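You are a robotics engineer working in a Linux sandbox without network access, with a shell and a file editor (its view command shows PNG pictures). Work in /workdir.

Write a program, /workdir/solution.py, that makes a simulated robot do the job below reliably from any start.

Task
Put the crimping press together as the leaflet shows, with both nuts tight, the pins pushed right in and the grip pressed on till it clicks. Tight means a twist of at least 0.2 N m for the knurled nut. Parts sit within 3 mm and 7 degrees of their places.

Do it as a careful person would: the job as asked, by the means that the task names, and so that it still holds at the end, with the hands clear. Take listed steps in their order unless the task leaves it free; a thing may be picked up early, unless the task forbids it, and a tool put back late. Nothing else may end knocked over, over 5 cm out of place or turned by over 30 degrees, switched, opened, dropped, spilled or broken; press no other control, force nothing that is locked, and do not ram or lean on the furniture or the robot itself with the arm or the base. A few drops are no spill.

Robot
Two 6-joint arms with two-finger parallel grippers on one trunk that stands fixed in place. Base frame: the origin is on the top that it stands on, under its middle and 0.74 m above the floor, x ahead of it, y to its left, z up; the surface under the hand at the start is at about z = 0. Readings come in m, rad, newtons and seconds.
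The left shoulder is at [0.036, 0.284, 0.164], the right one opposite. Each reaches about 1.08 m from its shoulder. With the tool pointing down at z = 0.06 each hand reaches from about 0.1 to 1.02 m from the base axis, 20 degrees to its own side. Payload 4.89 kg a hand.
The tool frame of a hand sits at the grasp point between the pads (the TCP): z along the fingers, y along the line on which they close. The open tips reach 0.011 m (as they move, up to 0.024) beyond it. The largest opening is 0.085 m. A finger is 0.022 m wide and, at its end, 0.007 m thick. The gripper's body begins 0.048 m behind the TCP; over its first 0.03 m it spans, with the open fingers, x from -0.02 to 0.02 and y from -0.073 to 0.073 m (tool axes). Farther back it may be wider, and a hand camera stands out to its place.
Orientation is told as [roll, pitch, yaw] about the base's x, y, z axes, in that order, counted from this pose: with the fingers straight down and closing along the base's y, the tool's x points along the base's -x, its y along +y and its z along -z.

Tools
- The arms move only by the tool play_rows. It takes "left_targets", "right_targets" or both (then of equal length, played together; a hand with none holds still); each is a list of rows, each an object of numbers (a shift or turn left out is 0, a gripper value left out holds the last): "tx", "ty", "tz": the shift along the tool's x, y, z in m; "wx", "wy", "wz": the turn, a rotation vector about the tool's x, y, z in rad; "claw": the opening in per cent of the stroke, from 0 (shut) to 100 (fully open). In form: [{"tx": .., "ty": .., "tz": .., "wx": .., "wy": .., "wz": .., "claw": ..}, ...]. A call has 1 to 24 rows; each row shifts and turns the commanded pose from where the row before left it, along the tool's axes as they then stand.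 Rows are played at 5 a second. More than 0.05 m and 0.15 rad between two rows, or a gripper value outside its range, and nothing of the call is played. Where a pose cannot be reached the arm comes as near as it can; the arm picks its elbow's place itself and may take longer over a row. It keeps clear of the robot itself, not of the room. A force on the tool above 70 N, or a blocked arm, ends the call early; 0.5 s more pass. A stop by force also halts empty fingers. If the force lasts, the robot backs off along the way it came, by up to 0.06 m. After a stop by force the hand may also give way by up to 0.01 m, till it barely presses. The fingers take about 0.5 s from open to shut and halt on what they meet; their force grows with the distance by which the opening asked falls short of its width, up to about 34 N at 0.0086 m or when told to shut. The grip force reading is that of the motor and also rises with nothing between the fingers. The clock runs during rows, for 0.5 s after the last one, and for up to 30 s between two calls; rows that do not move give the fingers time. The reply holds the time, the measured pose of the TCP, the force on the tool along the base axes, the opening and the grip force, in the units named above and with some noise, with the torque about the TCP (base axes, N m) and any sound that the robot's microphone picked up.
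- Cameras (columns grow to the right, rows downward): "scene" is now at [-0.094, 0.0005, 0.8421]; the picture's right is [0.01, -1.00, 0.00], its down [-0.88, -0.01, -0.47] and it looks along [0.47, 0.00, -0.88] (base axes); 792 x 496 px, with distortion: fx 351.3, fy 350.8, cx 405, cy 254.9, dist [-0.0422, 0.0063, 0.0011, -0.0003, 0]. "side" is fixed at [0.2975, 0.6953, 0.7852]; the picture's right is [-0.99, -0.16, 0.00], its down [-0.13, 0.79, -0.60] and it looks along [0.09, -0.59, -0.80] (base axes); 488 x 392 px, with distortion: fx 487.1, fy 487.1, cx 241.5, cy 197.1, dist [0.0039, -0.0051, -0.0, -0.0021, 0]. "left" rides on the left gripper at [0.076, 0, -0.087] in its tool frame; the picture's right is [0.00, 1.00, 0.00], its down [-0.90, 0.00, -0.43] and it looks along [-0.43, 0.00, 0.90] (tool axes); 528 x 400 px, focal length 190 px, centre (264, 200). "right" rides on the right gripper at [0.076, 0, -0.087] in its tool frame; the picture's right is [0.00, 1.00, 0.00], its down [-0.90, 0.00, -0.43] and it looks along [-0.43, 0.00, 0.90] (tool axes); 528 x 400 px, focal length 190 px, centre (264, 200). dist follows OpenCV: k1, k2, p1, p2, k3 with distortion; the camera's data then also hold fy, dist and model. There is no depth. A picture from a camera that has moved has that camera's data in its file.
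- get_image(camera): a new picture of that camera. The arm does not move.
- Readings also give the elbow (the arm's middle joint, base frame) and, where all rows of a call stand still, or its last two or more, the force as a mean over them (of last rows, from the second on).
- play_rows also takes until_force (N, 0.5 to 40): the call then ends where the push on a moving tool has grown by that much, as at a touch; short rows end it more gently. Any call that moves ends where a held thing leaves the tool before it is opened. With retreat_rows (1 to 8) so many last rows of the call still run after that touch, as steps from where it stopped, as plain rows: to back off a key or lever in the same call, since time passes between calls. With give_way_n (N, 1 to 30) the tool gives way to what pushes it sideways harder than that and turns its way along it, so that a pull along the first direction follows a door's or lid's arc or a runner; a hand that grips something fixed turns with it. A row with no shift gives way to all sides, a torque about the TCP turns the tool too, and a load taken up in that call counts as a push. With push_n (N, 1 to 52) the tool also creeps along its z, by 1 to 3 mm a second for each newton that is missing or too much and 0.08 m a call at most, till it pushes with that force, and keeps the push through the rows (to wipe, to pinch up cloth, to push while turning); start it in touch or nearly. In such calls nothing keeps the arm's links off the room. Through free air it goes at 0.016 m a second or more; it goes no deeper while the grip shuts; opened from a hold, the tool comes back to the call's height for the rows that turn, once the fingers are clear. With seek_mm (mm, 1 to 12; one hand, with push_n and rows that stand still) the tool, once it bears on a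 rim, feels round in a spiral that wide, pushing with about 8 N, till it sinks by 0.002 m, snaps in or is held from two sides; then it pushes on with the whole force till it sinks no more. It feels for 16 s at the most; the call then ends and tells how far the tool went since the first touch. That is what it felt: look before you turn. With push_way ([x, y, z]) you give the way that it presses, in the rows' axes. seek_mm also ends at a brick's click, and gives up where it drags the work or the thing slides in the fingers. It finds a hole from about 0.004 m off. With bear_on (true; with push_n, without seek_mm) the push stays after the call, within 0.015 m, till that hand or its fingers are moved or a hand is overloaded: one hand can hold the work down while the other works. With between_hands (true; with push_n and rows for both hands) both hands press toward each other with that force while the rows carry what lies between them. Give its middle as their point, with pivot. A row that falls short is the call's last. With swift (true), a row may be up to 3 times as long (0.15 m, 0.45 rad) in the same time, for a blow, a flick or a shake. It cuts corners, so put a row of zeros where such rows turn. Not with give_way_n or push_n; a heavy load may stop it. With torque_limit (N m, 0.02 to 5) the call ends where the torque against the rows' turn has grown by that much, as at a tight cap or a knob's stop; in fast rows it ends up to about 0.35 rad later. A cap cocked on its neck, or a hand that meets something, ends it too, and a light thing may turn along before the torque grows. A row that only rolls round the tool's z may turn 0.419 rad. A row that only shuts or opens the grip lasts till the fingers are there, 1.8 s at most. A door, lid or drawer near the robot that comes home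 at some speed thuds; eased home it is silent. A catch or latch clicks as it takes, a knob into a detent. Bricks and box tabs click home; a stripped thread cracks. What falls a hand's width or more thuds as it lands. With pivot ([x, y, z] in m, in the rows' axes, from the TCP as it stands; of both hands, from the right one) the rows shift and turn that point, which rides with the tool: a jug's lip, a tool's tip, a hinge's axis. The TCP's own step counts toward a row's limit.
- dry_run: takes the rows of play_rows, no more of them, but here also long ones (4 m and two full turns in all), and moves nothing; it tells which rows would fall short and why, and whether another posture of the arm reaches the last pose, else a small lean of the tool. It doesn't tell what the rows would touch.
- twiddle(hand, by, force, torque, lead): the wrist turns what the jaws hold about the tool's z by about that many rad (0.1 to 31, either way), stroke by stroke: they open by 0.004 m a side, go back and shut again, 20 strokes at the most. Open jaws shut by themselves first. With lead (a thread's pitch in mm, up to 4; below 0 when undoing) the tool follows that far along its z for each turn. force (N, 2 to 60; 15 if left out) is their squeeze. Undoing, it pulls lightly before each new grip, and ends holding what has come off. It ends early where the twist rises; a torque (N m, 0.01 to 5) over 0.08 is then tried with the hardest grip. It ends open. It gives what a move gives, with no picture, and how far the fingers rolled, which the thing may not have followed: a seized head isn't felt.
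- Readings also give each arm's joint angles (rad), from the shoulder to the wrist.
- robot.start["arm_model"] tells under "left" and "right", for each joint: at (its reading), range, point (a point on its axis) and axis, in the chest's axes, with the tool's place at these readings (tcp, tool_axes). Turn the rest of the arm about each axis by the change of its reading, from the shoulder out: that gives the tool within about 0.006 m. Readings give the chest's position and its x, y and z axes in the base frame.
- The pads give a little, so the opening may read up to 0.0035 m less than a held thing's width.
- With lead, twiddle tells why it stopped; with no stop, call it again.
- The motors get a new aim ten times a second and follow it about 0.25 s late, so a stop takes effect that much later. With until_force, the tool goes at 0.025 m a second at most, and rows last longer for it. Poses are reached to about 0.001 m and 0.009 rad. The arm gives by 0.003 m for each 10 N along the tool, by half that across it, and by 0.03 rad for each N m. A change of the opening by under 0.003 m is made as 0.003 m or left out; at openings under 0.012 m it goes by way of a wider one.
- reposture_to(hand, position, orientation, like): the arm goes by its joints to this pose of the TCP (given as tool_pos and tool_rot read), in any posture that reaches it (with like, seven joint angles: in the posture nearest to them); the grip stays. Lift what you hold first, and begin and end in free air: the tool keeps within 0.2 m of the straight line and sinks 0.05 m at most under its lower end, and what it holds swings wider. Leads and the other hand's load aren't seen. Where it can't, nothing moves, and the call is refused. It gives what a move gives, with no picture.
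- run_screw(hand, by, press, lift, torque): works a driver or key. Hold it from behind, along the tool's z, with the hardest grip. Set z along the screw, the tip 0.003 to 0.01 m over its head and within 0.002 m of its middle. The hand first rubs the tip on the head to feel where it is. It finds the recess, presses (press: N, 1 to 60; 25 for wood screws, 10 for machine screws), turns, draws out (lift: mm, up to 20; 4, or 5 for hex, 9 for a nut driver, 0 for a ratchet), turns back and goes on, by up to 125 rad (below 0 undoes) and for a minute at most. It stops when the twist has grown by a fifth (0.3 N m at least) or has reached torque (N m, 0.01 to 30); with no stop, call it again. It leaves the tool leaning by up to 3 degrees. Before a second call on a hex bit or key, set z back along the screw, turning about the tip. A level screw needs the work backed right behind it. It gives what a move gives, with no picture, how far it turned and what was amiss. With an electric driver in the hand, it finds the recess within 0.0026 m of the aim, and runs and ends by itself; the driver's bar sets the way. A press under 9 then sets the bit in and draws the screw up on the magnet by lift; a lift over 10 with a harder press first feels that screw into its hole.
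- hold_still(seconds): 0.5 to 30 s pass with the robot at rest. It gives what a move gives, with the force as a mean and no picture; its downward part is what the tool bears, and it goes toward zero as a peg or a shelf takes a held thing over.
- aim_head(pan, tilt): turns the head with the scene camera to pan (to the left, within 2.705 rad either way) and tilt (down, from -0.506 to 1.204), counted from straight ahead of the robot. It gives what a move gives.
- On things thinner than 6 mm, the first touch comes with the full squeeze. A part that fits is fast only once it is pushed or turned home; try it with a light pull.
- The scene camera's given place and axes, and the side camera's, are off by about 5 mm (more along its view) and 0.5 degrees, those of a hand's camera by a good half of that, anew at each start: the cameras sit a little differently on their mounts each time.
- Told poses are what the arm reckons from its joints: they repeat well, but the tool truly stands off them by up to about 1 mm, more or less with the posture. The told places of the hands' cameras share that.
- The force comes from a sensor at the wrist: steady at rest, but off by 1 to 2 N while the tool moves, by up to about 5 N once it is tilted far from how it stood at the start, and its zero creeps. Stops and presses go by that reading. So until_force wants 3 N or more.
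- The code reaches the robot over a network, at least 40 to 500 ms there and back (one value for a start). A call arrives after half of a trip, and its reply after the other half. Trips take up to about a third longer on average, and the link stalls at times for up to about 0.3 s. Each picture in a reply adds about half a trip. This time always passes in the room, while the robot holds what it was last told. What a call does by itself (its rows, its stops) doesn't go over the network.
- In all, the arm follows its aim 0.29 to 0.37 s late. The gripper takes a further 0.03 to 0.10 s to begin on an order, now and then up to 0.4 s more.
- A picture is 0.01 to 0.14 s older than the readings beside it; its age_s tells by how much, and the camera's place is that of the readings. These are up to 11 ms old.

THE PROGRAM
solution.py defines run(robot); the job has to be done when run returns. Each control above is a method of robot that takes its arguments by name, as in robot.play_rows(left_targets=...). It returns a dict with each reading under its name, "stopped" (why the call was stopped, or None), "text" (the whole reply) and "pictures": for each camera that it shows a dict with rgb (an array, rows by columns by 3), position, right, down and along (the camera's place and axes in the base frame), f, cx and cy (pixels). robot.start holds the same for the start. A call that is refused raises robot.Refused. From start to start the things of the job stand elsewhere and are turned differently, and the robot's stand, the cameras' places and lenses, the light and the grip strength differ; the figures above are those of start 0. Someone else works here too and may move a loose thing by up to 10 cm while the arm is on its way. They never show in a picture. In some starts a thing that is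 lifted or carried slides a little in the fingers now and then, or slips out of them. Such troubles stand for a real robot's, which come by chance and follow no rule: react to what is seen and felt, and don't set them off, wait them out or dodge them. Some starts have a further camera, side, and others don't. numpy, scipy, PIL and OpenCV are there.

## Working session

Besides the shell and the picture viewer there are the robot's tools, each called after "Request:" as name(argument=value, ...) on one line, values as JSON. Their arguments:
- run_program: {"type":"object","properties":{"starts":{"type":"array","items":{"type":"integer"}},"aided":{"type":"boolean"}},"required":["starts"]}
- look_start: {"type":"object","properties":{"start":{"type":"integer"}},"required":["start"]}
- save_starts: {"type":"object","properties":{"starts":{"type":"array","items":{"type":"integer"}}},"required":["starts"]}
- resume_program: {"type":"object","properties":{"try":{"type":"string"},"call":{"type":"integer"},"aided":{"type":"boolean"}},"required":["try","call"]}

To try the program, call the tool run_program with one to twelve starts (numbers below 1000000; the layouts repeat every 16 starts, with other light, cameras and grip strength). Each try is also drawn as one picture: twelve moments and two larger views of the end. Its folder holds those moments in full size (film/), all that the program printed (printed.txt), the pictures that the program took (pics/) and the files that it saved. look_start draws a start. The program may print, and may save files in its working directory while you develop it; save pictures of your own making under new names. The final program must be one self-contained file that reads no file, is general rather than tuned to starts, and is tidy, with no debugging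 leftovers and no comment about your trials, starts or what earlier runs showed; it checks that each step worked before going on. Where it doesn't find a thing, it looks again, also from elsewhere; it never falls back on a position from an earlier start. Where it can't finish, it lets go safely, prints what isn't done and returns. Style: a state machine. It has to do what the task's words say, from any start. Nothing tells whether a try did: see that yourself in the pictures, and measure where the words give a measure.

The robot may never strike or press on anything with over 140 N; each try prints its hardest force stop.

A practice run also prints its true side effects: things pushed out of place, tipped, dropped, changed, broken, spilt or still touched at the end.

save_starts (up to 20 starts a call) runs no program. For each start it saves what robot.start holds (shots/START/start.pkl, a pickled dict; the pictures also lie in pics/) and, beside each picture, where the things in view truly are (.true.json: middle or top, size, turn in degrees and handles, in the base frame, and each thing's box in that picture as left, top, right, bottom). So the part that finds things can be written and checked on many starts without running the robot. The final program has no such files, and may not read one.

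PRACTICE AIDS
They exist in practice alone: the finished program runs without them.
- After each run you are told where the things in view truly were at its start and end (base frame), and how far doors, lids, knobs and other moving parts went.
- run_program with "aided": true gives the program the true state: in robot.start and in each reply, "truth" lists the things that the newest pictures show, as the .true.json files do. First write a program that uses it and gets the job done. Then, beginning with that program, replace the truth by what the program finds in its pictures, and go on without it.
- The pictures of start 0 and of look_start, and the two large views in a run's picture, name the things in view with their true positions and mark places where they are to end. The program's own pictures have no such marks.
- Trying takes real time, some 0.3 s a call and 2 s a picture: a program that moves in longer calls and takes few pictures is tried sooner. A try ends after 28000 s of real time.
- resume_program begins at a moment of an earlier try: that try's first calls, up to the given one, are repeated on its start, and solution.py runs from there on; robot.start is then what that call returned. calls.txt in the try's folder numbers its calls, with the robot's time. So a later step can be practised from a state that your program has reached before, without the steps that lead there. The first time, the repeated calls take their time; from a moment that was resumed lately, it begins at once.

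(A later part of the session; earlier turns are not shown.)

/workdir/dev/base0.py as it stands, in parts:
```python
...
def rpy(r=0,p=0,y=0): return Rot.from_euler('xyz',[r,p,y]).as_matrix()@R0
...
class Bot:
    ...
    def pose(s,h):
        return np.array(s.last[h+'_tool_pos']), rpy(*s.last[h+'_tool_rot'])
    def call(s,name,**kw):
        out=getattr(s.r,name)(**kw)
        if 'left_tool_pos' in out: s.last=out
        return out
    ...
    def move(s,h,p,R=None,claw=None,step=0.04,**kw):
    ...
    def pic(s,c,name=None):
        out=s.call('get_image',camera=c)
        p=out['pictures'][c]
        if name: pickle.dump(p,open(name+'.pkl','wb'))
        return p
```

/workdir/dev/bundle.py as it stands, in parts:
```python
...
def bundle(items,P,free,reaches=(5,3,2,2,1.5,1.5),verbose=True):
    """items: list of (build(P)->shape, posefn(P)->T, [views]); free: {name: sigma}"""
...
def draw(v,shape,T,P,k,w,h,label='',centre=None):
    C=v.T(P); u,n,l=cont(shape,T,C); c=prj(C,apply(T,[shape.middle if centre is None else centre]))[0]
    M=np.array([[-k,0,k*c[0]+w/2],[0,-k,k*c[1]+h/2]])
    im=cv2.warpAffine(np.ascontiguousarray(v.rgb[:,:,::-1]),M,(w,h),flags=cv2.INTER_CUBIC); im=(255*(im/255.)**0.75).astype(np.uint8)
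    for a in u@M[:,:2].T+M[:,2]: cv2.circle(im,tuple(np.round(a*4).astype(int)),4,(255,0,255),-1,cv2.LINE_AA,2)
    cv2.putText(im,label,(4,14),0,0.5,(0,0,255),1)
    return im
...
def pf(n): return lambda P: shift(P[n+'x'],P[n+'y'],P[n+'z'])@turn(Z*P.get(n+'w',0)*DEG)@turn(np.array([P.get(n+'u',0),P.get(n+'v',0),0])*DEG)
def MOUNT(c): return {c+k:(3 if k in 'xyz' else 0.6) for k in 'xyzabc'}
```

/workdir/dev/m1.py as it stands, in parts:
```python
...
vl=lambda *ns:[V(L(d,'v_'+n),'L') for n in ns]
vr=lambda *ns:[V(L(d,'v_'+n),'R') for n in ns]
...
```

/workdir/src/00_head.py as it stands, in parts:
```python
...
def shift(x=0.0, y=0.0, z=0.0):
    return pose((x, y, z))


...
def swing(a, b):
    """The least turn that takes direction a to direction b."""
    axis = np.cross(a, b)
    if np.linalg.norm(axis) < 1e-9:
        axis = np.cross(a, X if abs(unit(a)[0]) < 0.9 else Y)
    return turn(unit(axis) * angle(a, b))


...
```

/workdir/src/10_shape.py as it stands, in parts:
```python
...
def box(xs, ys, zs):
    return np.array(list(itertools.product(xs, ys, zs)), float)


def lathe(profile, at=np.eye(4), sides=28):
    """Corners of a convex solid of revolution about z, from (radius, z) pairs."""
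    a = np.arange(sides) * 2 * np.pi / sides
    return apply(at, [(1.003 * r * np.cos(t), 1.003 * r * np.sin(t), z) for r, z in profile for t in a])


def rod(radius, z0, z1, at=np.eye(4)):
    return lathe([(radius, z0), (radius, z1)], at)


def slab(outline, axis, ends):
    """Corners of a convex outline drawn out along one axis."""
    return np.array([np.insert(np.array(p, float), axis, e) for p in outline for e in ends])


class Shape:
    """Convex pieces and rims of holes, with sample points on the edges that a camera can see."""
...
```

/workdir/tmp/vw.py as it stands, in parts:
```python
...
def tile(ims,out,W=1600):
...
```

View /workdir/tmp/a.png

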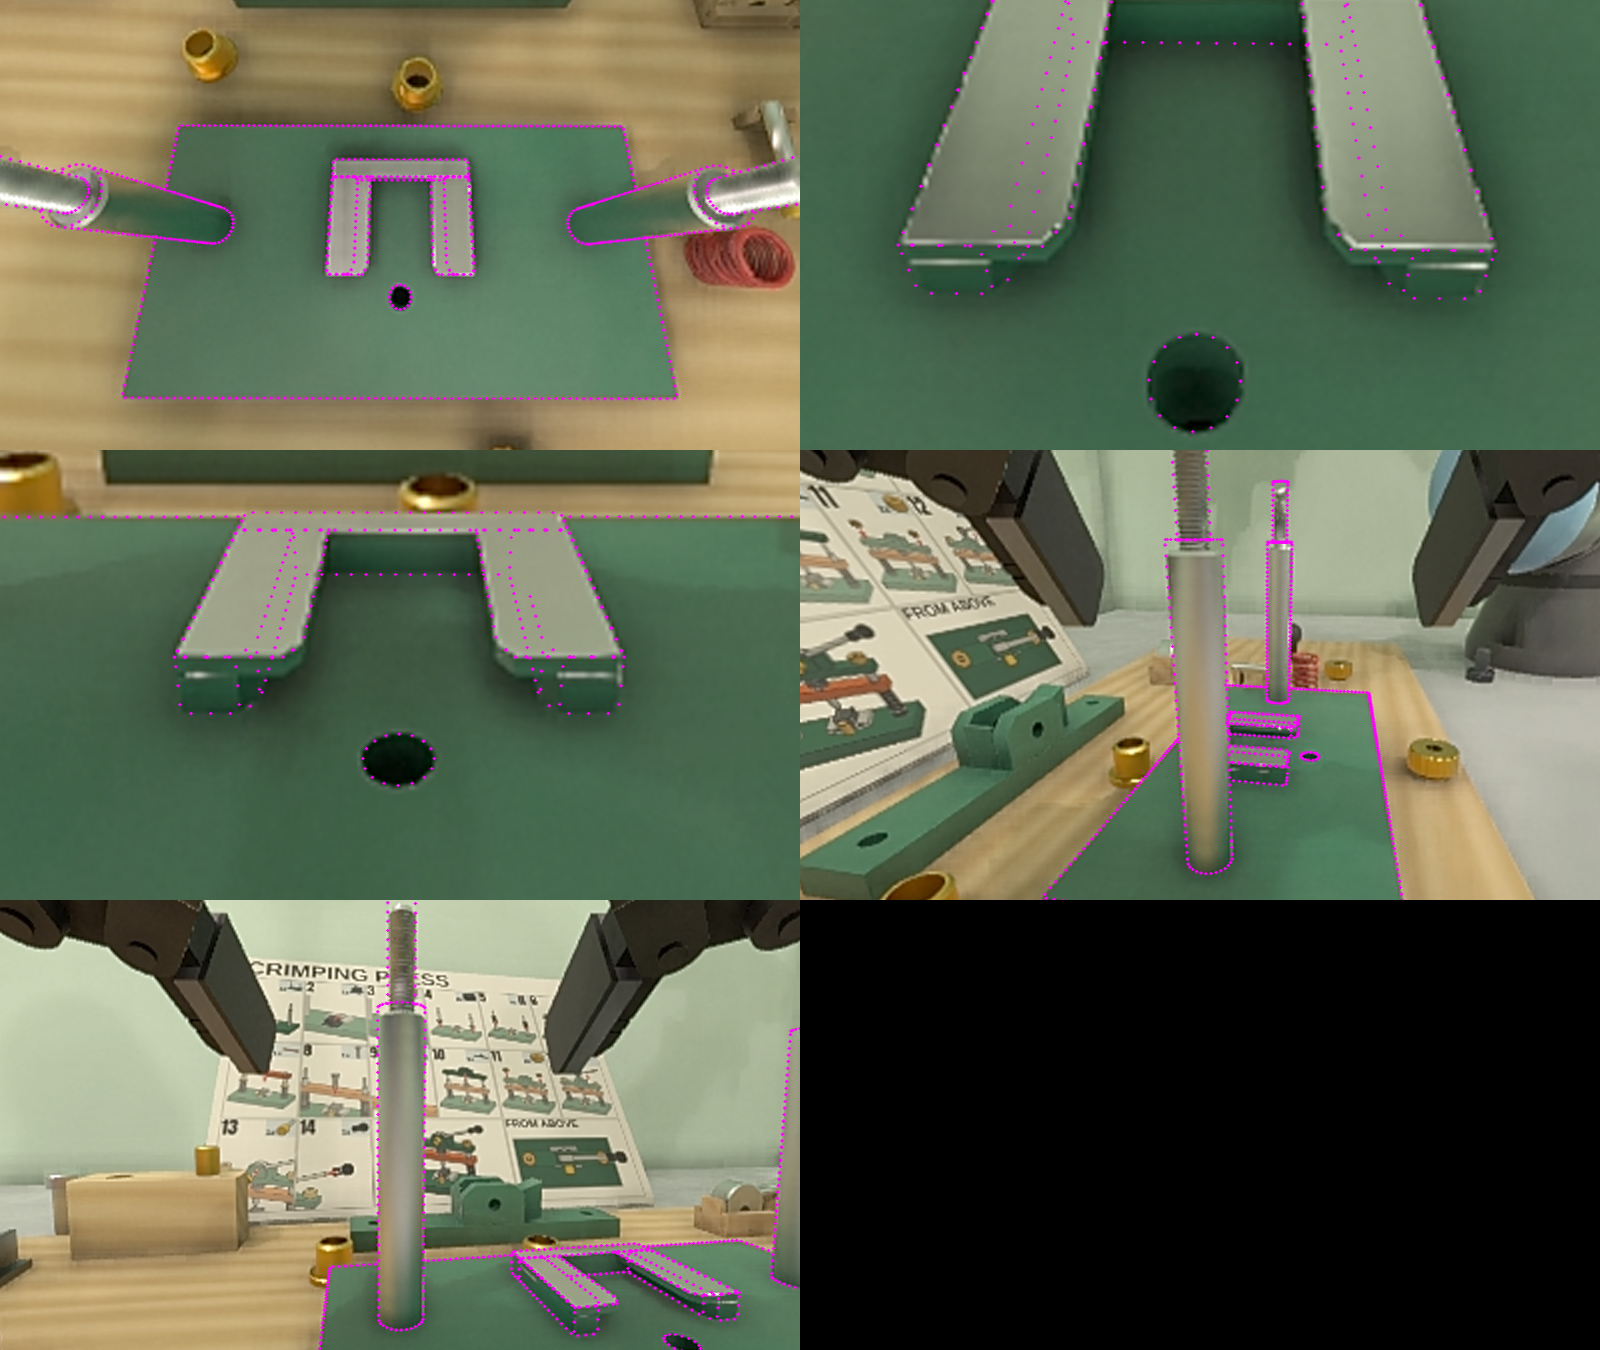

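```bash
cd /workdir; sed -i 's/^PP=0.0/PP=0.5/' dev/bundle.py; cat > dev/m2.py <<'EOF'
exec(open('/workdir/dev/m1.py').read().split("P=dict")[0])
P=pickle.load(open('/workdir/tmp/P1.pkl','rb'))
P.update(gl=5.8,sh=92,top=124,th=22,Bz=31.5)
views=vl('base_top','base_front','base_front2','base_side','post','bush')
P=bundle([(base,pf('B'),views)],P,{**MOUNT('L'),'Bx':3,'By':3,'Bz':3,'Bw':1,**{k:2 for k in 'x0 x1 hw th py pr sh top g0 g1 g2 gw gi gj gl gh hx hr'.split()}},reaches=(2,2,1.5,1.5))
A=np.array
def die(P): return Shape([box((-P['dl'],P['dl']),(-P['dfw'],P['dfw']),(0,P['dfh'])),box((-P['dl'],P['dl']),(-P['dw'],P['dw']),(P['dfh'],P['dh']))],spacing=1.5)
def seat(P): return Shape([rod(P['sr'],0,P['sH'])],[(A([0,0,P['sH']]),Z,P['si'])],spacing=1.5)
def bush(P): return Shape([rod(P['bf'],0,P['bfh']),lathe([(P['br'],P['bfh']),(P['br'],P['bh']-1),(P['br']-1,P['bh'])])],[(A([0,0,P['bh']]),Z,P['bi'])],spacing=1.5)
def punch(P): return Shape([lathe([(P['ut'],0),(P['ur'],P['uc']),(P['ur'],P['un'])]),lathe([(P['uh'],P['un']),(P['uh'],P['uH']-1),(P['uh']-1,P['uH'])])],spacing=1.5)
def dpin(P): return Shape([rod(P['kr'],0,P['kh'])],spacing=1.5)
def ram(P): return Shape([box((-P['rl'],P['rl']),(-P['rw'],P['rw']),(0,P['rh']))],[(A([s*P['rp'],0,P['rh']]),Z,P['rr'] if s else P['rm']) for s in(-1,0,1)])
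def spring(P): return Shape([rod(P['nr'],0,P['nh'])],[(A([0,0,P['nh']-1]),Z,P['ni'])],spacing=1.5)
P.update(dl=18,dfw=18,dfh=5,dw=12,dh=22,Dx=423,Dy=214,Dz=9,Dw=11, sr=12,sH=12,si=7.3,Sx=242,Sy=179,Sz=9, bf=13,bfh=4,br=9.5,bh=20,bi=7.3,Ux=404,Uy=35,Uz=9,
 ut=2,ur=6,uc=10,un=40,uh=9,uH=50,Nx=512,Ny=228,Nz=0,kr=7,kh=18,Kx=463,Ky=115,Kz=55,rl=92,rw=15,rh=16,rp=76,rr=10,rm=6.3,Ax=340,Ay=292,Az=9,Aw=-82,nr=10.7,nh=40,ni=7.7,Gx=336,Gy=145,Gz=9)
ims=[]
for b,n,vs,keys,k in [(die,'D',vl('die_top','die_a','die_b'),'dl dfw dfh dw dh Dw',3),(seat,'S',vl('seat','seat_top'),'sr sH si',4),(bush,'U',vl('bush','post','base_top'),'bf bfh br bh bi',3.5),
   (punch,'N',vl('punch','die_a','die_top'),'ut ur uc un uh uH',3),(dpin,'K',vl('diepin','post'),'kr kh',4),(ram,'A',vl('ram_top','ram_a','spring'),'rl rw rh rp rr rm Aw',1.3),(spring,'G',vl('spring','seat'),'nr nh ni',2.5)]:
    P=bundle([(b,pf(n),vs)],P,{n+'x':2,n+'y':2,n+'z':1,**{k:1.5 for k in keys.split()}})
    ims+=[draw(v,b(P),pf(n)(P),P,k,320,320) for v in vs]
pickle.dump(P,open('/workdir/tmp/P2.pkl','wb'))
tile(ims,'/workdir/tmp/a.png')
EOF
time python3 dev/m2.py
```

```text
med|e| 0.25 n 2907 Lx=-0.85(0.07) Ly=-0.78(0.08) Lz=3.50(0.06) La=-0.07(0.03) Lb=-0.39(0.03) Lc=-0.06(0.02) Bx=319.00(0.05) By=-65.28(0.05) Bz=31.84(0.06) Bw=-0.25(0.02) x0=-57.75(0.03) x1=41.77(0.06) hw=99.63(0.05) th=23.55(0.12) py=75.83(0.04) pr=6.92(0.01) sh=91.41(0.09) top=123.68(0.16) g0=-18.00(0.05) g1=17.86(0.09) g2=25.05(0.09) gw=27.96(0.04) gi=12.81(0.04) gj=18.53(0.09) gl=5.26(0.07) gh=8.59(0.04) hx=-25.86(0.07) hr=4.20(0.05)
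med|e| 0.29 n 476 Dx=422.55(0.04) Dy=213.82(0.03) Dz=7.91(0.06) dl=17.13(0.04) dfw=17.95(0.03) dfh=5.08(0.06) dw=11.67(0.03) dh=21.90(0.08) Dw=10.81(0.11)
med|e| 0.28 n 189 Sx=241.27(0.06) Sy=179.17(0.06) Sz=7.83(0.14) sr=12.08(0.04) sH=11.51(0.12) si=6.90(0.05)
med|e| 0.27 n 436 Ux=403.03(0.10) Uy=34.42(0.06) Uz=11.48(0.16) bf=12.57(0.06) bfh=1.52(0.13) br=8.01(0.05) bh=16.50(0.14) bi=7.03(0.08)
med|e| 0.26 n 358 Nx=510.90(0.04) Ny=227.28(0.06) Nz=-0.51(0.44) ut=2.76(0.28) ur=5.75(0.05) uc=6.88(0.47) un=39.95(0.45) uh=8.82(0.05) uH=49.56(0.44)
med|e| 0.25 n 101 Kx=461.49(0.12) Ky=113.33(0.17) Kz=55.21(0.15) kr=6.60(0.06) kh=17.31(0.16)
med|e| 0.23 n 734 Ax=338.97(0.02) Ay=291.99(0.04) Az=9.37(0.08) rl=91.51(0.07) rw=14.95(0.02) rh=15.33(0.09) rp=75.73(0.06) rr=9.64(0.08) rm=5.32(0.08) Aw=-81.66(0.02)
med|e| 0.36 n 196 Gx=334.86(0.08) Gy=144.41(0.05) Gz=9.19(0.12) nr=10.21(0.04) nh=39.94(0.14) ni=7.70(1.50)
real	0m17.676s
user	0m17.142s
sys	0m1.191s
```

View /workdir/tmp/a.png

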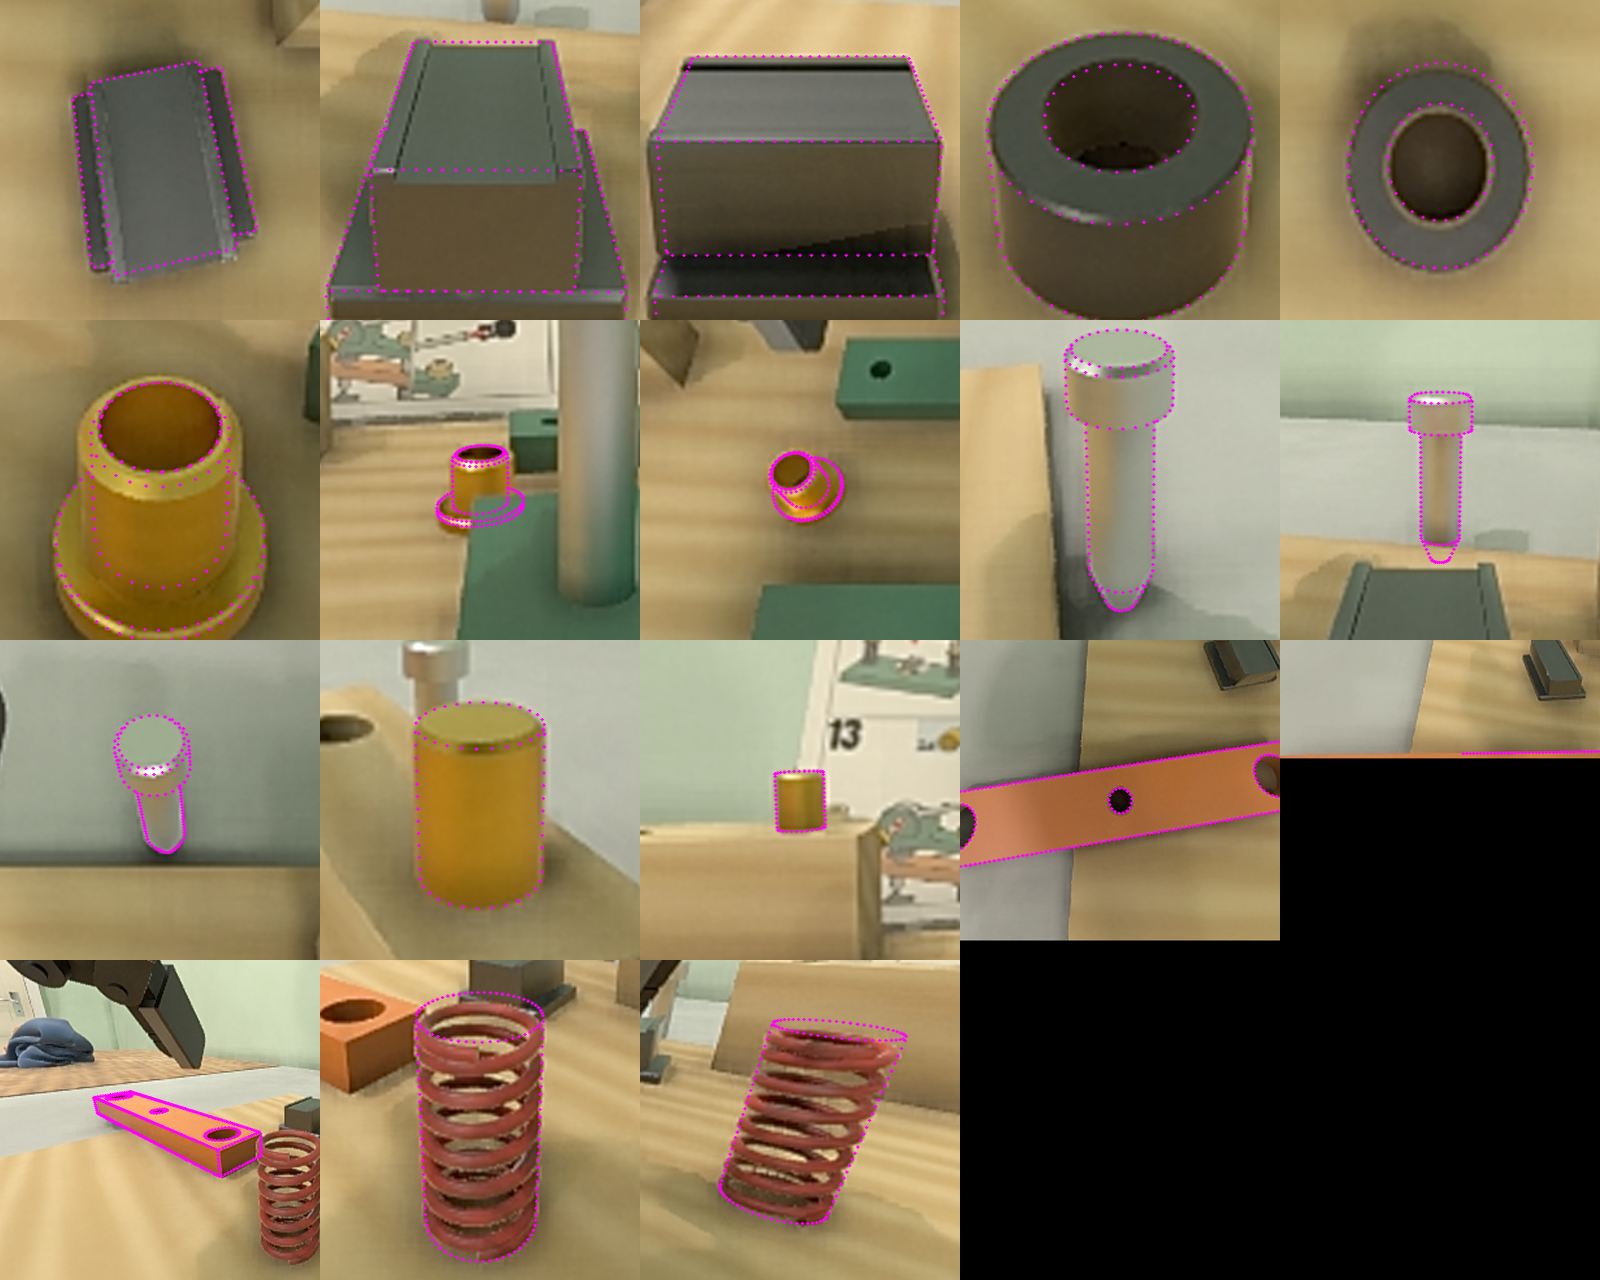

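```bash
cd /workdir; cat > dev/m3.py <<'EOF'
exec(open('/workdir/dev/m1.py').read().split("P=dict")[0])
A=np.array
def head(P):
    ps=[box((-P['w'],P['w']),(-92,92),(0,P['t']))]
    out=[(-P['cw'],P['t']),(P['cw'],P['t']),(P['cw'],P['c1']),(P['c2'],40),(-P['c2'],40),(-P['cw'],P['c1'])]
    for s in(1,-1): ps.append(slab(out,0,(s*P['ci'],s*P['w'])))
    ps.append(slab([(-P['r0'],P['t']),(-P['r1'],P['t']),(-P['r1'],P['r2']),(-P['r0'],P['r3'])],0,(-P['ci'],P['ci'])))
    ps.append(box((-P['ci'],P['ci']),(P['e0'],P['cw']),(P['t'],P['e1'])))
    rims=[(A([0,s*76,P['t']]),Z,P['hr']) for s in(1,-1)]+[(A([s*P['w'],P['py'],P['pz']]),s*X,P['pr']) for s in(1,-1)]
    return Shape(ps,rims)
def lever(P):
    return Shape([rod(P['lr'],-P['lw'],P['lw'],swing(Z,X)),rod(P['ar'],P['lr']-1,P['al'],shift(0,0,P['ao'])@swing(Z,-Y))],[(A([s*P['lw'],P['ey'],P['ez']]),s*X,4.2) for s in(1,-1)],spacing=1.5)
def pin(P): return Shape([rod(P['qr'],0,P['ql']),lathe([(P['qs'],P['ql']),(P['qs'],51),(3,52)])],spacing=1.5)
def nut(P): return Shape([rod(P['nr'],0,P['nh'])],[(A([0,0,P['nh']]),Z,P['ni'])],spacing=1.5)
def cap(P): return Shape([rod(P['ca'],0,P['cb']),rod(P['cc'],P['cb'],31)],spacing=1.5)
def grip(P): return Shape([rod(P['gr'],0,P['gz']-10),lathe([(P['gb']*np.cos(a),P['gz']+P['gb']*np.sin(a)) for a in np.linspace(-0.9,np.pi/2,13)])],spacing=1.5)
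P=dict(w=15.5,t=14,cw=20,c1=33,c2=13,ci=7.5,r0=17,r1=35,r2=39,r3=33,e0=17,e1=34,hr=4.4,py=0,pz=26,pr=4.2,Hx=450,Hy=-65,Hz=9,Hw=0)
hv=vr('head_top','head_a','head_b')
P=bundle([(head,pf('H'),hv)],P,{**MOUNT('R'),'Hx':0.3,'Hy':0.3,'Hz':0.3,'Hw':1},reaches=(6,4,3))
P=bundle([(head,pf('H'),hv)],P,{**MOUNT('R'),'Hx':0.3,'Hy':0.3,'Hz':0.3,'Hw':1,**{k:1.5 for k in 'w t cw c1 c2 ci r0 r1 r2 r3 e0 e1 hr py pz pr'.split()}},reaches=(4,3,2,2,1.5))
ims=[draw(v,head(P),pf('H')(P),P,k,w,350,centre=(0,-10,25)) for v,k,w in zip(hv,(4,4,4),(560,560,480))]
P.update(lr=16,lw=7,ar=5,al=115,ao=0,ey=0,ez=-4,Vx=435,Vy=-250,Vz=29,Vu=-20,qr=9,ql=15,qs=4,Qx=323,Qy=-240,Qz=20,Qv=75,nr=12.7,nh=15,ni=3.8,Nx=283,Ny=-276,Nz=9,ca=13,cb=13,cc=6,Cx=144,Cy=-327,Cz=0,gr=9,gz=36,gb=14,Gx=335,Gy=-335,Gz=9)
for b,n,vs,keys,k,w in [(lever,'V',vr('lever_a','lever_top'),'lr lw ar al ao ey ez Vu',3,800),(pin,'Q',vr('pin_a','pin_top'),'qr ql qs Qv',4,320),(nut,'N',vr('nut','grip_b'),'nr nh ni',3,320),(grip,'G',vr('grip_a','grip_b','grip_top'),'gr gz gb',2.3,320),(cap,'C',vr('cap'),'ca cb cc',6,320)]:
    P=bundle([(b,pf(n),vs)],P,{n+'x':3,n+'y':3,n+'z':3 if n in 'VQ' else 0.3,**{k:2 for k in keys.split()}},reaches=(10,7,5,3,2,2,1.5))
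    ims+=[draw(v,b(P),pf(n)(P),P,k,w,320) for v in vs]
pickle.dump(P,open('/workdir/tmp/P3.pkl','wb'))
tile(ims,'/workdir/tmp/a.png')
EOF
time python3 dev/m3.py
```

```text
med|e| 0.30 n 1345 Rx=0.95(0.12) Ry=2.43(0.22) Rz=-5.84(0.10) Ra=-0.12(0.08) Rb=0.10(0.10) Rc=-0.35(0.08) Hx=449.91(0.06) Hy=-64.31(0.06) Hz=10.73(0.15) Hw=-0.22(0.07)
med|e| 0.23 n 1291 Rx=0.62(0.13) Ry=2.77(0.23) Rz=-6.04(0.13) Ra=0.12(0.09) Rb=0.60(0.11) Rc=-0.48(0.08) Hx=449.67(0.06) Hy=-63.87(0.07) Hz=11.06(0.16) Hw=-0.05(0.07) w=15.35(0.02) t=13.77(0.07) cw=21.07(0.05) c1=32.80(0.14) c2=13.05(0.07) ci=7.43(0.02) r0=16.73(0.12) r1=37.13(0.07) r2=39.24(0.11) r3=32.19(0.17) e0=16.51(0.11) e1=32.17(0.21) hr=4.17(0.07) py=-0.18(0.14) pz=27.03(0.18) pr=4.23(0.10)
med|e| 0.28 n 398 Vx=435.95(0.05) Vy=-248.55(0.07) Vz=31.05(0.12) lr=16.16(0.07) lw=5.82(0.09) ar=3.41(0.03) al=115.83(0.22) ao=-1.09(0.16) ey=1.94(0.19) ez=-4.74(0.20) Vu=-19.58(0.10)
med|e| 0.30 n 227 Qx=323.34(0.11) Qy=-239.79(0.06) Qz=22.45(0.24) qr=9.19(0.07) ql=15.35(0.14) qs=2.94(0.09) Qv=70.75(0.39)
med|e| 0.25 n 189 Nx=281.83(0.06) Ny=-274.50(0.05) Nz=9.23(0.19) nr=12.12(0.04) nh=16.83(0.20) ni=4.25(0.06)
med|e| 0.43 n 290 Gx=334.30(0.04) Gy=-328.68(0.04) Gz=9.86(0.15) gr=8.46(0.05) gz=30.63(0.15) gb=13.00(0.03)
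med|e| 0.24 n 140 Cx=142.51(0.12) Cy=-324.49(0.16) Cz=0.00(0.30) ca=12.51(0.11) cb=12.00(0.68) cc=6.04(0.11)
real	0m11.197s
user	0m10.785s
sys	0m0.617s
```

View /workdir/tmp/a.png

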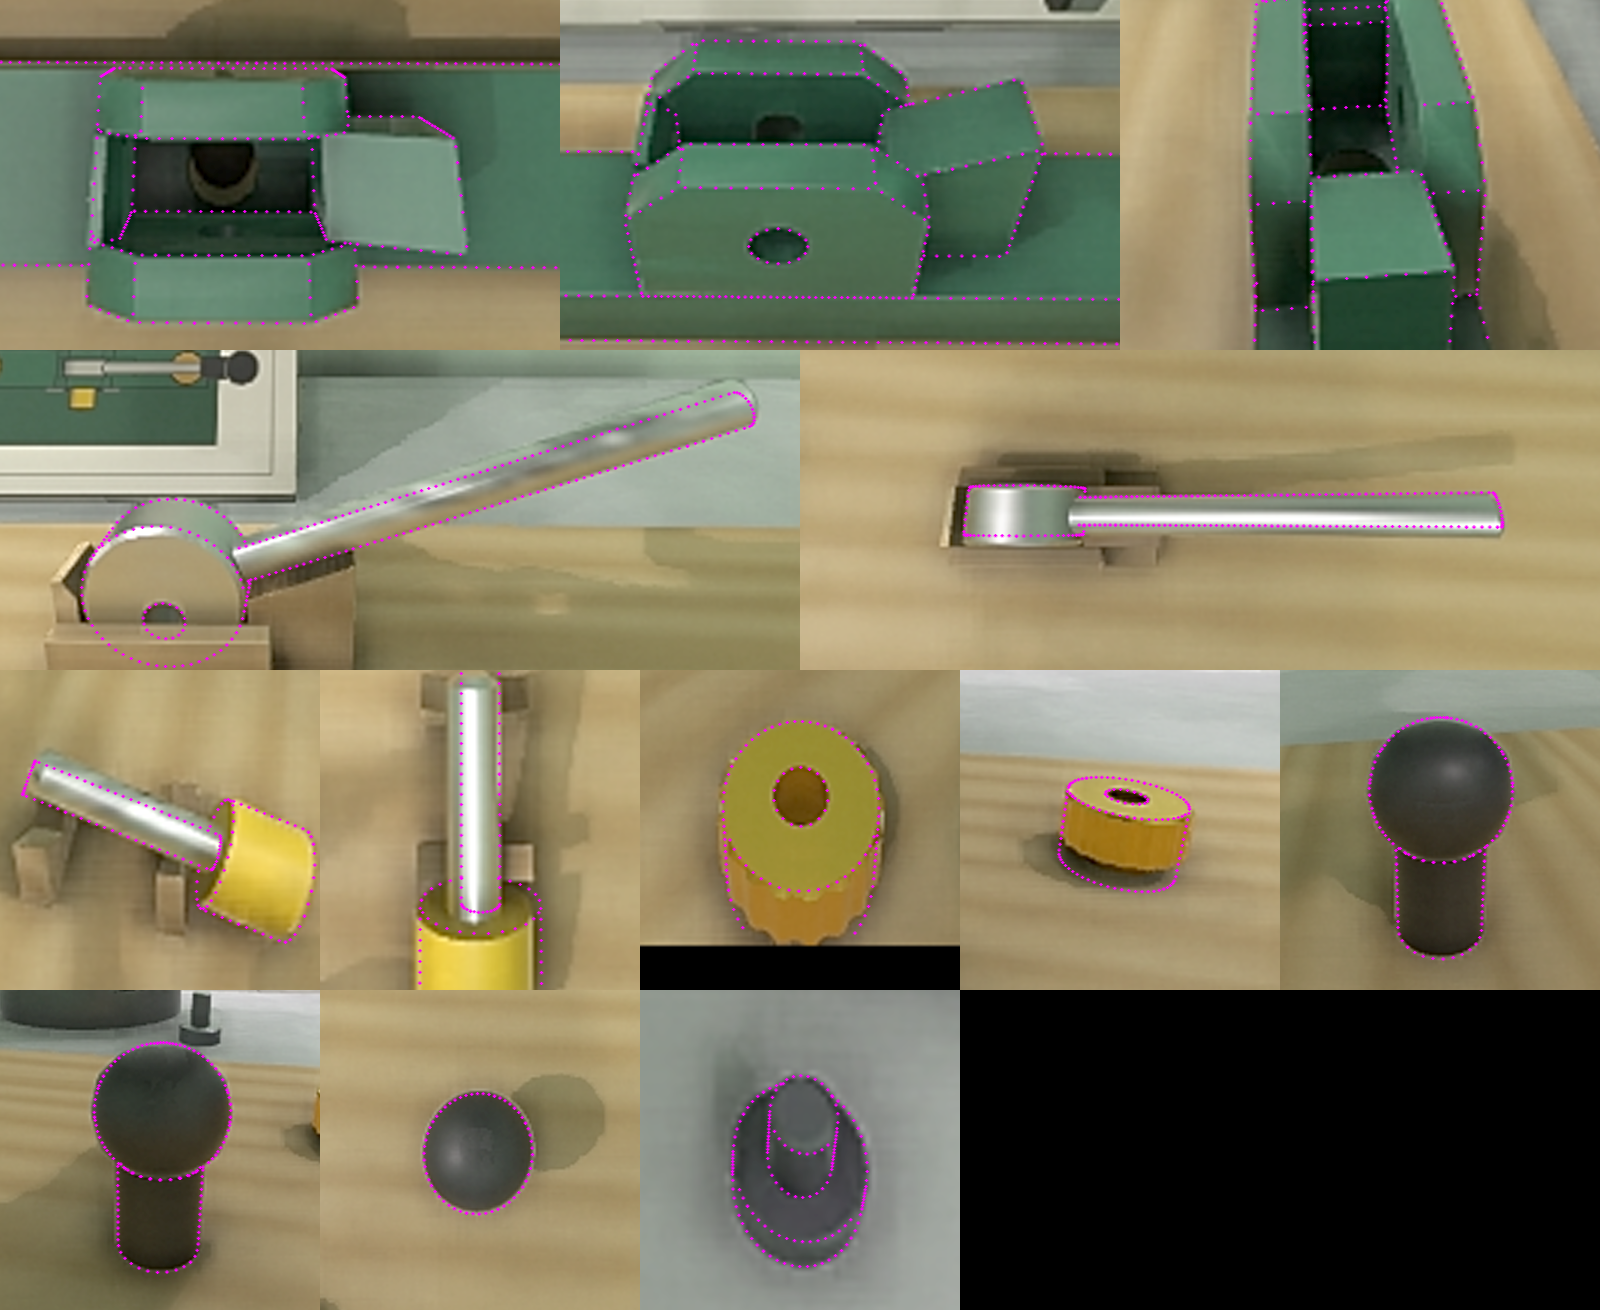

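```bash
cd /workdir; cat > dev/e3.py <<'EOF'
def brief(o,h):
    return f"t={o['clock']} p={np.round(np.array(o[h+'_tool_pos'])*1000,1)} rot={o[h+'_tool_rot']} F={o[h+'_wrist_force']} M={o[h+'_wrist_torque']} open={o[h+'_opening']*1000:.1f} g={o[h+'_grasp_force']} stop={o['stopped']}"
def run(robot):
    b=Bot(robot)
    b.move('left',[0.36,0.13,0.30],rpy(0,0,0))
    b.move('right',[0.36,-0.2,0.33],rpy(0,0,np.pi/2))
    b.move('right',[0.36,-0.06,0.36],rpy(0,-np.radians(65),np.pi/2))
    def claw(c):
        o=b.call('play_rows',left_targets=[{'claw':c},{},{}]); print(c,brief(o,'left'))
    def shot(n,own=False):
        p=b.pic('right')
        p['tool']=b.pose('left'); p['opening']=b.last['left_opening']
        pickle.dump(p,open(f'g_{n}.pkl','wb'))
        if own:
            p=b.pic('left'); p['tool']=b.pose('left'); p['opening']=b.last['left_opening']
            pickle.dump(p,open(f'o_{n}.pkl','wb'))
    shot('side100')
    claw(0); shot('side0')
    b.move('left',[0.36,0.13,0.30],rpy(0,0,-np.pi/2))
    for c in (0,15,30,50,75,100):
        claw(c); shot(f'back{c}',True)
    b.move('left',[0.36,0.16,0.30],rpy(0,0,np.pi/2))
    shot('front100')
    b.move('right',[0.36,-0.3,0.33],rpy(0,0,0))
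    b.move('left',[0.36,0.13,0.30],rpy(0,0,0),claw=0)
    def touch(p,n,f=3,step=0.002):
        b.move('left',[p[0],p[1],0.25]); b.move('left',p)
        o=b.call('play_rows',left_targets=[{'tz':step}]*12,until_force=f); print(n,brief(o,'left'))
        o=b.call('hold_still',seconds=0.5); print('  still',brief(o,'left'))
    touch([0.32,0.011,0.19],'post')
    o=b.call('play_rows',left_targets=[{'tz':-0.01},{}]); print('  up10',brief(o,'left'))
    touch([0.277,-0.065,0.068],'base')
    o=b.call('play_rows',left_targets=[{'tz':0.002},{},{}]); print('  +2',brief(o,'left'))
    o=b.call('play_rows',left_targets=[{'tz':0.002},{},{}]); print('  +2',brief(o,'left'))
    o=b.call('play_rows',left_targets=[{'tz':-0.014},{},{}]); print('  -14',brief(o,'left'))
    o=b.call('play_rows',left_targets=[{}]*10,push_n=10); print('  push',brief(o,'left')); print(o['text'][:300])
    o=b.call('play_rows',left_targets=[{},{},{}]); print('  still',brief(o,'left'))
    o=b.call('play_rows',left_targets=[{'tz':-0.01},{},{}]); print('  -10',brief(o,'left'))
    touch([0.235,-0.03,0.044],'board')
    o=b.call('play_rows',left_targets=[{'tz':-0.006},{},{}]); print('  -6',brief(o,'left'))
    o=b.call('play_rows',left_targets=[{'tx':-0.002}]*12,until_force=15); print('side',brief(o,'left'))
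    o=b.call('play_rows',left_targets=[{'tx':0.01},{},{}]); print('  back',brief(o,'left'))
    b.move('left',[0.235,-0.03,0.25])
    for h in ('left','right'):
      for t in ([0.074,-0.261],[0.102,-0.256],[0.144,-0.327],[0.177,-0.399],[0.194,-0.41],[0.222,0.377]):
        for yaw in (0,90,180,-90):
            p0,Rc=b.pose(h)
            rows=b.rows(p0,Rc,np.array(t+[0.04]),rpy(0,0,np.radians(yaw)*0.99),step=0.2,astep=0.5)
            o=robot.dry_run(**{h+'_targets':rows})
            print(h,t,yaw,o['text'][:330].replace('\n',' | '))
    print(o.keys())
EOF
cat dev/base0.py dev/e3.py > solution.py
```

```text
(no output)
```

Request:
run_program(starts=[2])

```text
start 2: the program ran to its end; ended at 84 s after 100 calls; force stops 0; side effects: none; picture: runs/004_start2/film.png
truly, at the start (base frame, m): anvil die middle [0.423, 0.214, 0.02], turned 101.0 degrees; die pin middle [0.463, 0.115, 0.057], turned -90.0 degrees; spring seat middle [0.203, 0.08, 0.011], turned -19.0 degrees; return spring middle [0.308, -0.201, 0.029], turned 129.0 degrees; guide bush middle [0.388, -0.073, 0.019], turned -88.0 degrees; spring seat middle [0.242, 0.179, 0.015], turned -24.0 degrees; return spring middle [0.336, 0.145, 0.029], turned -136.0 degrees; guide bush middle [0.404, 0.035, 0.019], turned -148.0 degrees; ram plate middle [0.34, 0.292, 0.017], turned -82.0 degrees; crimping punch middle [0.512, 0.228, 0.025], turned 136.0 degrees; thrust cap middle [0.144, -0.327, 0.016], turned -180.0 degrees; press head middle [0.45, -0.065, 0.029], turned -90.0 degrees; cam lever middle [0.435, -0.297, 0.047], turned -90.0 degrees; pivot pin middle [0.35, -0.24, 0.025], turned -90.0 degrees; knurled nut middle [0.23, -0.104, 0.017], turned -41.0 degrees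; knurled nut middle [0.283, -0.276, 0.017], turned 134.0 degrees
truly, at the end (base frame, m): anvil die middle [0.423, 0.214, 0.02], turned 101.0 degrees; die pin middle [0.463, 0.115, 0.057], turned -90.0 degrees; spring seat middle [0.203, 0.08, 0.011], turned -19.0 degrees; return spring middle [0.308, -0.201, 0.029], turned 129.0 degrees; guide bush middle [0.388, -0.073, 0.019], turned -88.0 degrees; spring seat middle [0.242, 0.179, 0.015], turned -24.0 degrees; return spring middle [0.336, 0.145, 0.029], turned -136.0 degrees; guide bush middle [0.404, 0.035, 0.019], turned -148.0 degrees; ram plate middle [0.34, 0.292, 0.017], turned -81.0 degrees; crimping punch middle [0.512, 0.228, 0.025], turned 136.0 degrees; thrust cap middle [0.144, -0.327, 0.016], turned -180.0 degrees; press head middle [0.45, -0.065, 0.029], turned -90.0 degrees; cam lever middle [0.435, -0.297, 0.047], turned -90.0 degrees; pivot pin middle [0.346, -0.24, 0.027], turned -90.0 degrees; knurled nut middle [0.23, -0.104, 0.017], turned -41.0 degrees; knurled nut middle [0.283, -0.276, 0.017], turned 134.0 degrees
 meet the robot's body; short by 0.124 m and 0.0 rad; no clear posture reaches the last pose from here)
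right [0.177, -0.399] 90 right hand would fall short: row 3, 4 (row 3: the arm would meet the robot's body; short by 0.062 m and 0.262 rad; no clear posture reaches the last pose from here)
right [0.177, -0.399] 180 right hand would fall short: row 5, 6, 7 (row 5: the arm would meet the robot's body; short by 0.012 m and 0.105 rad; no clear posture reaches the last pose from here; it does with the tool turned by [-0.524, 0.017, 0.0] rad about the base axes)
right [0.177, -0.399] -90 right hand would fall short: row 3, 4 (row 3: the arm would meet the robot's body; short by 0.036 m and 0.157 rad; no clear posture reaches the last pose from here)
right [0.194, -0.41] 0 right hand would fall short: row 2 (row 2: the arm would meet the robot's body; short by 0.113 m and 0.0 rad; no clear posture reaches the last pose from here; it does with the tool turned by [-0.367, 0.367, 0.0] rad about the base axes)
right [0.194, -0.41] 90 right hand would fall short: row 3, 4 (row 3: the arm would meet the robot's body; short by 0.053 m and 0.227 rad; no clear posture reaches the last pose from here)
right [0.194, -0.41] 180 right hand would fall short: row 6, 7 (row 6: the arm would meet the robot's body; short by 0.053 m and 0.471 rad; no clear posture reaches the last pose from here; it does with the tool turned by [-0.524, 0.017, 0.0] rad about the base axes)
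right [0.194, -0.41] -90 right hand would fall short: row 3, 4 (row 3: the arm would meet the robot's body; short by 0.028 m and 0.122 rad; no clear posture reaches the last pose from here)
right [0.222, 0.377] 0 right hand would fall short: row 2, 3, 4 (row 2: the arm would meet the other arm; short by 0.126 m and 0.0 rad; no clear posture reaches the last pose from here)
right [0.222, 0.377] 90 right hand would fall short: row 2, 3, 4 (row 2: the arm would meet the other arm; short by 0.126 m and 0.262 rad; no clear posture reaches the last pose from here)
right [0.222, 0.377] 180 right hand would fall short: row 3, 4, 5, 6, 7 (row 3: the arm would meet the other arm; short by 0.073 m and 0.297 rad; no clear posture reaches the last pose from here)
right [0.222, 0.377] -90 right hand would fall short: row 2, 3, 4 (row 2: the arm would meet the other arm; short by 0.126 m and 0.262 rad; no clear posture reaches the last pose from here)
dict_keys(['stopped', 'text', 'right hand would fall short', 'pictures'])
```

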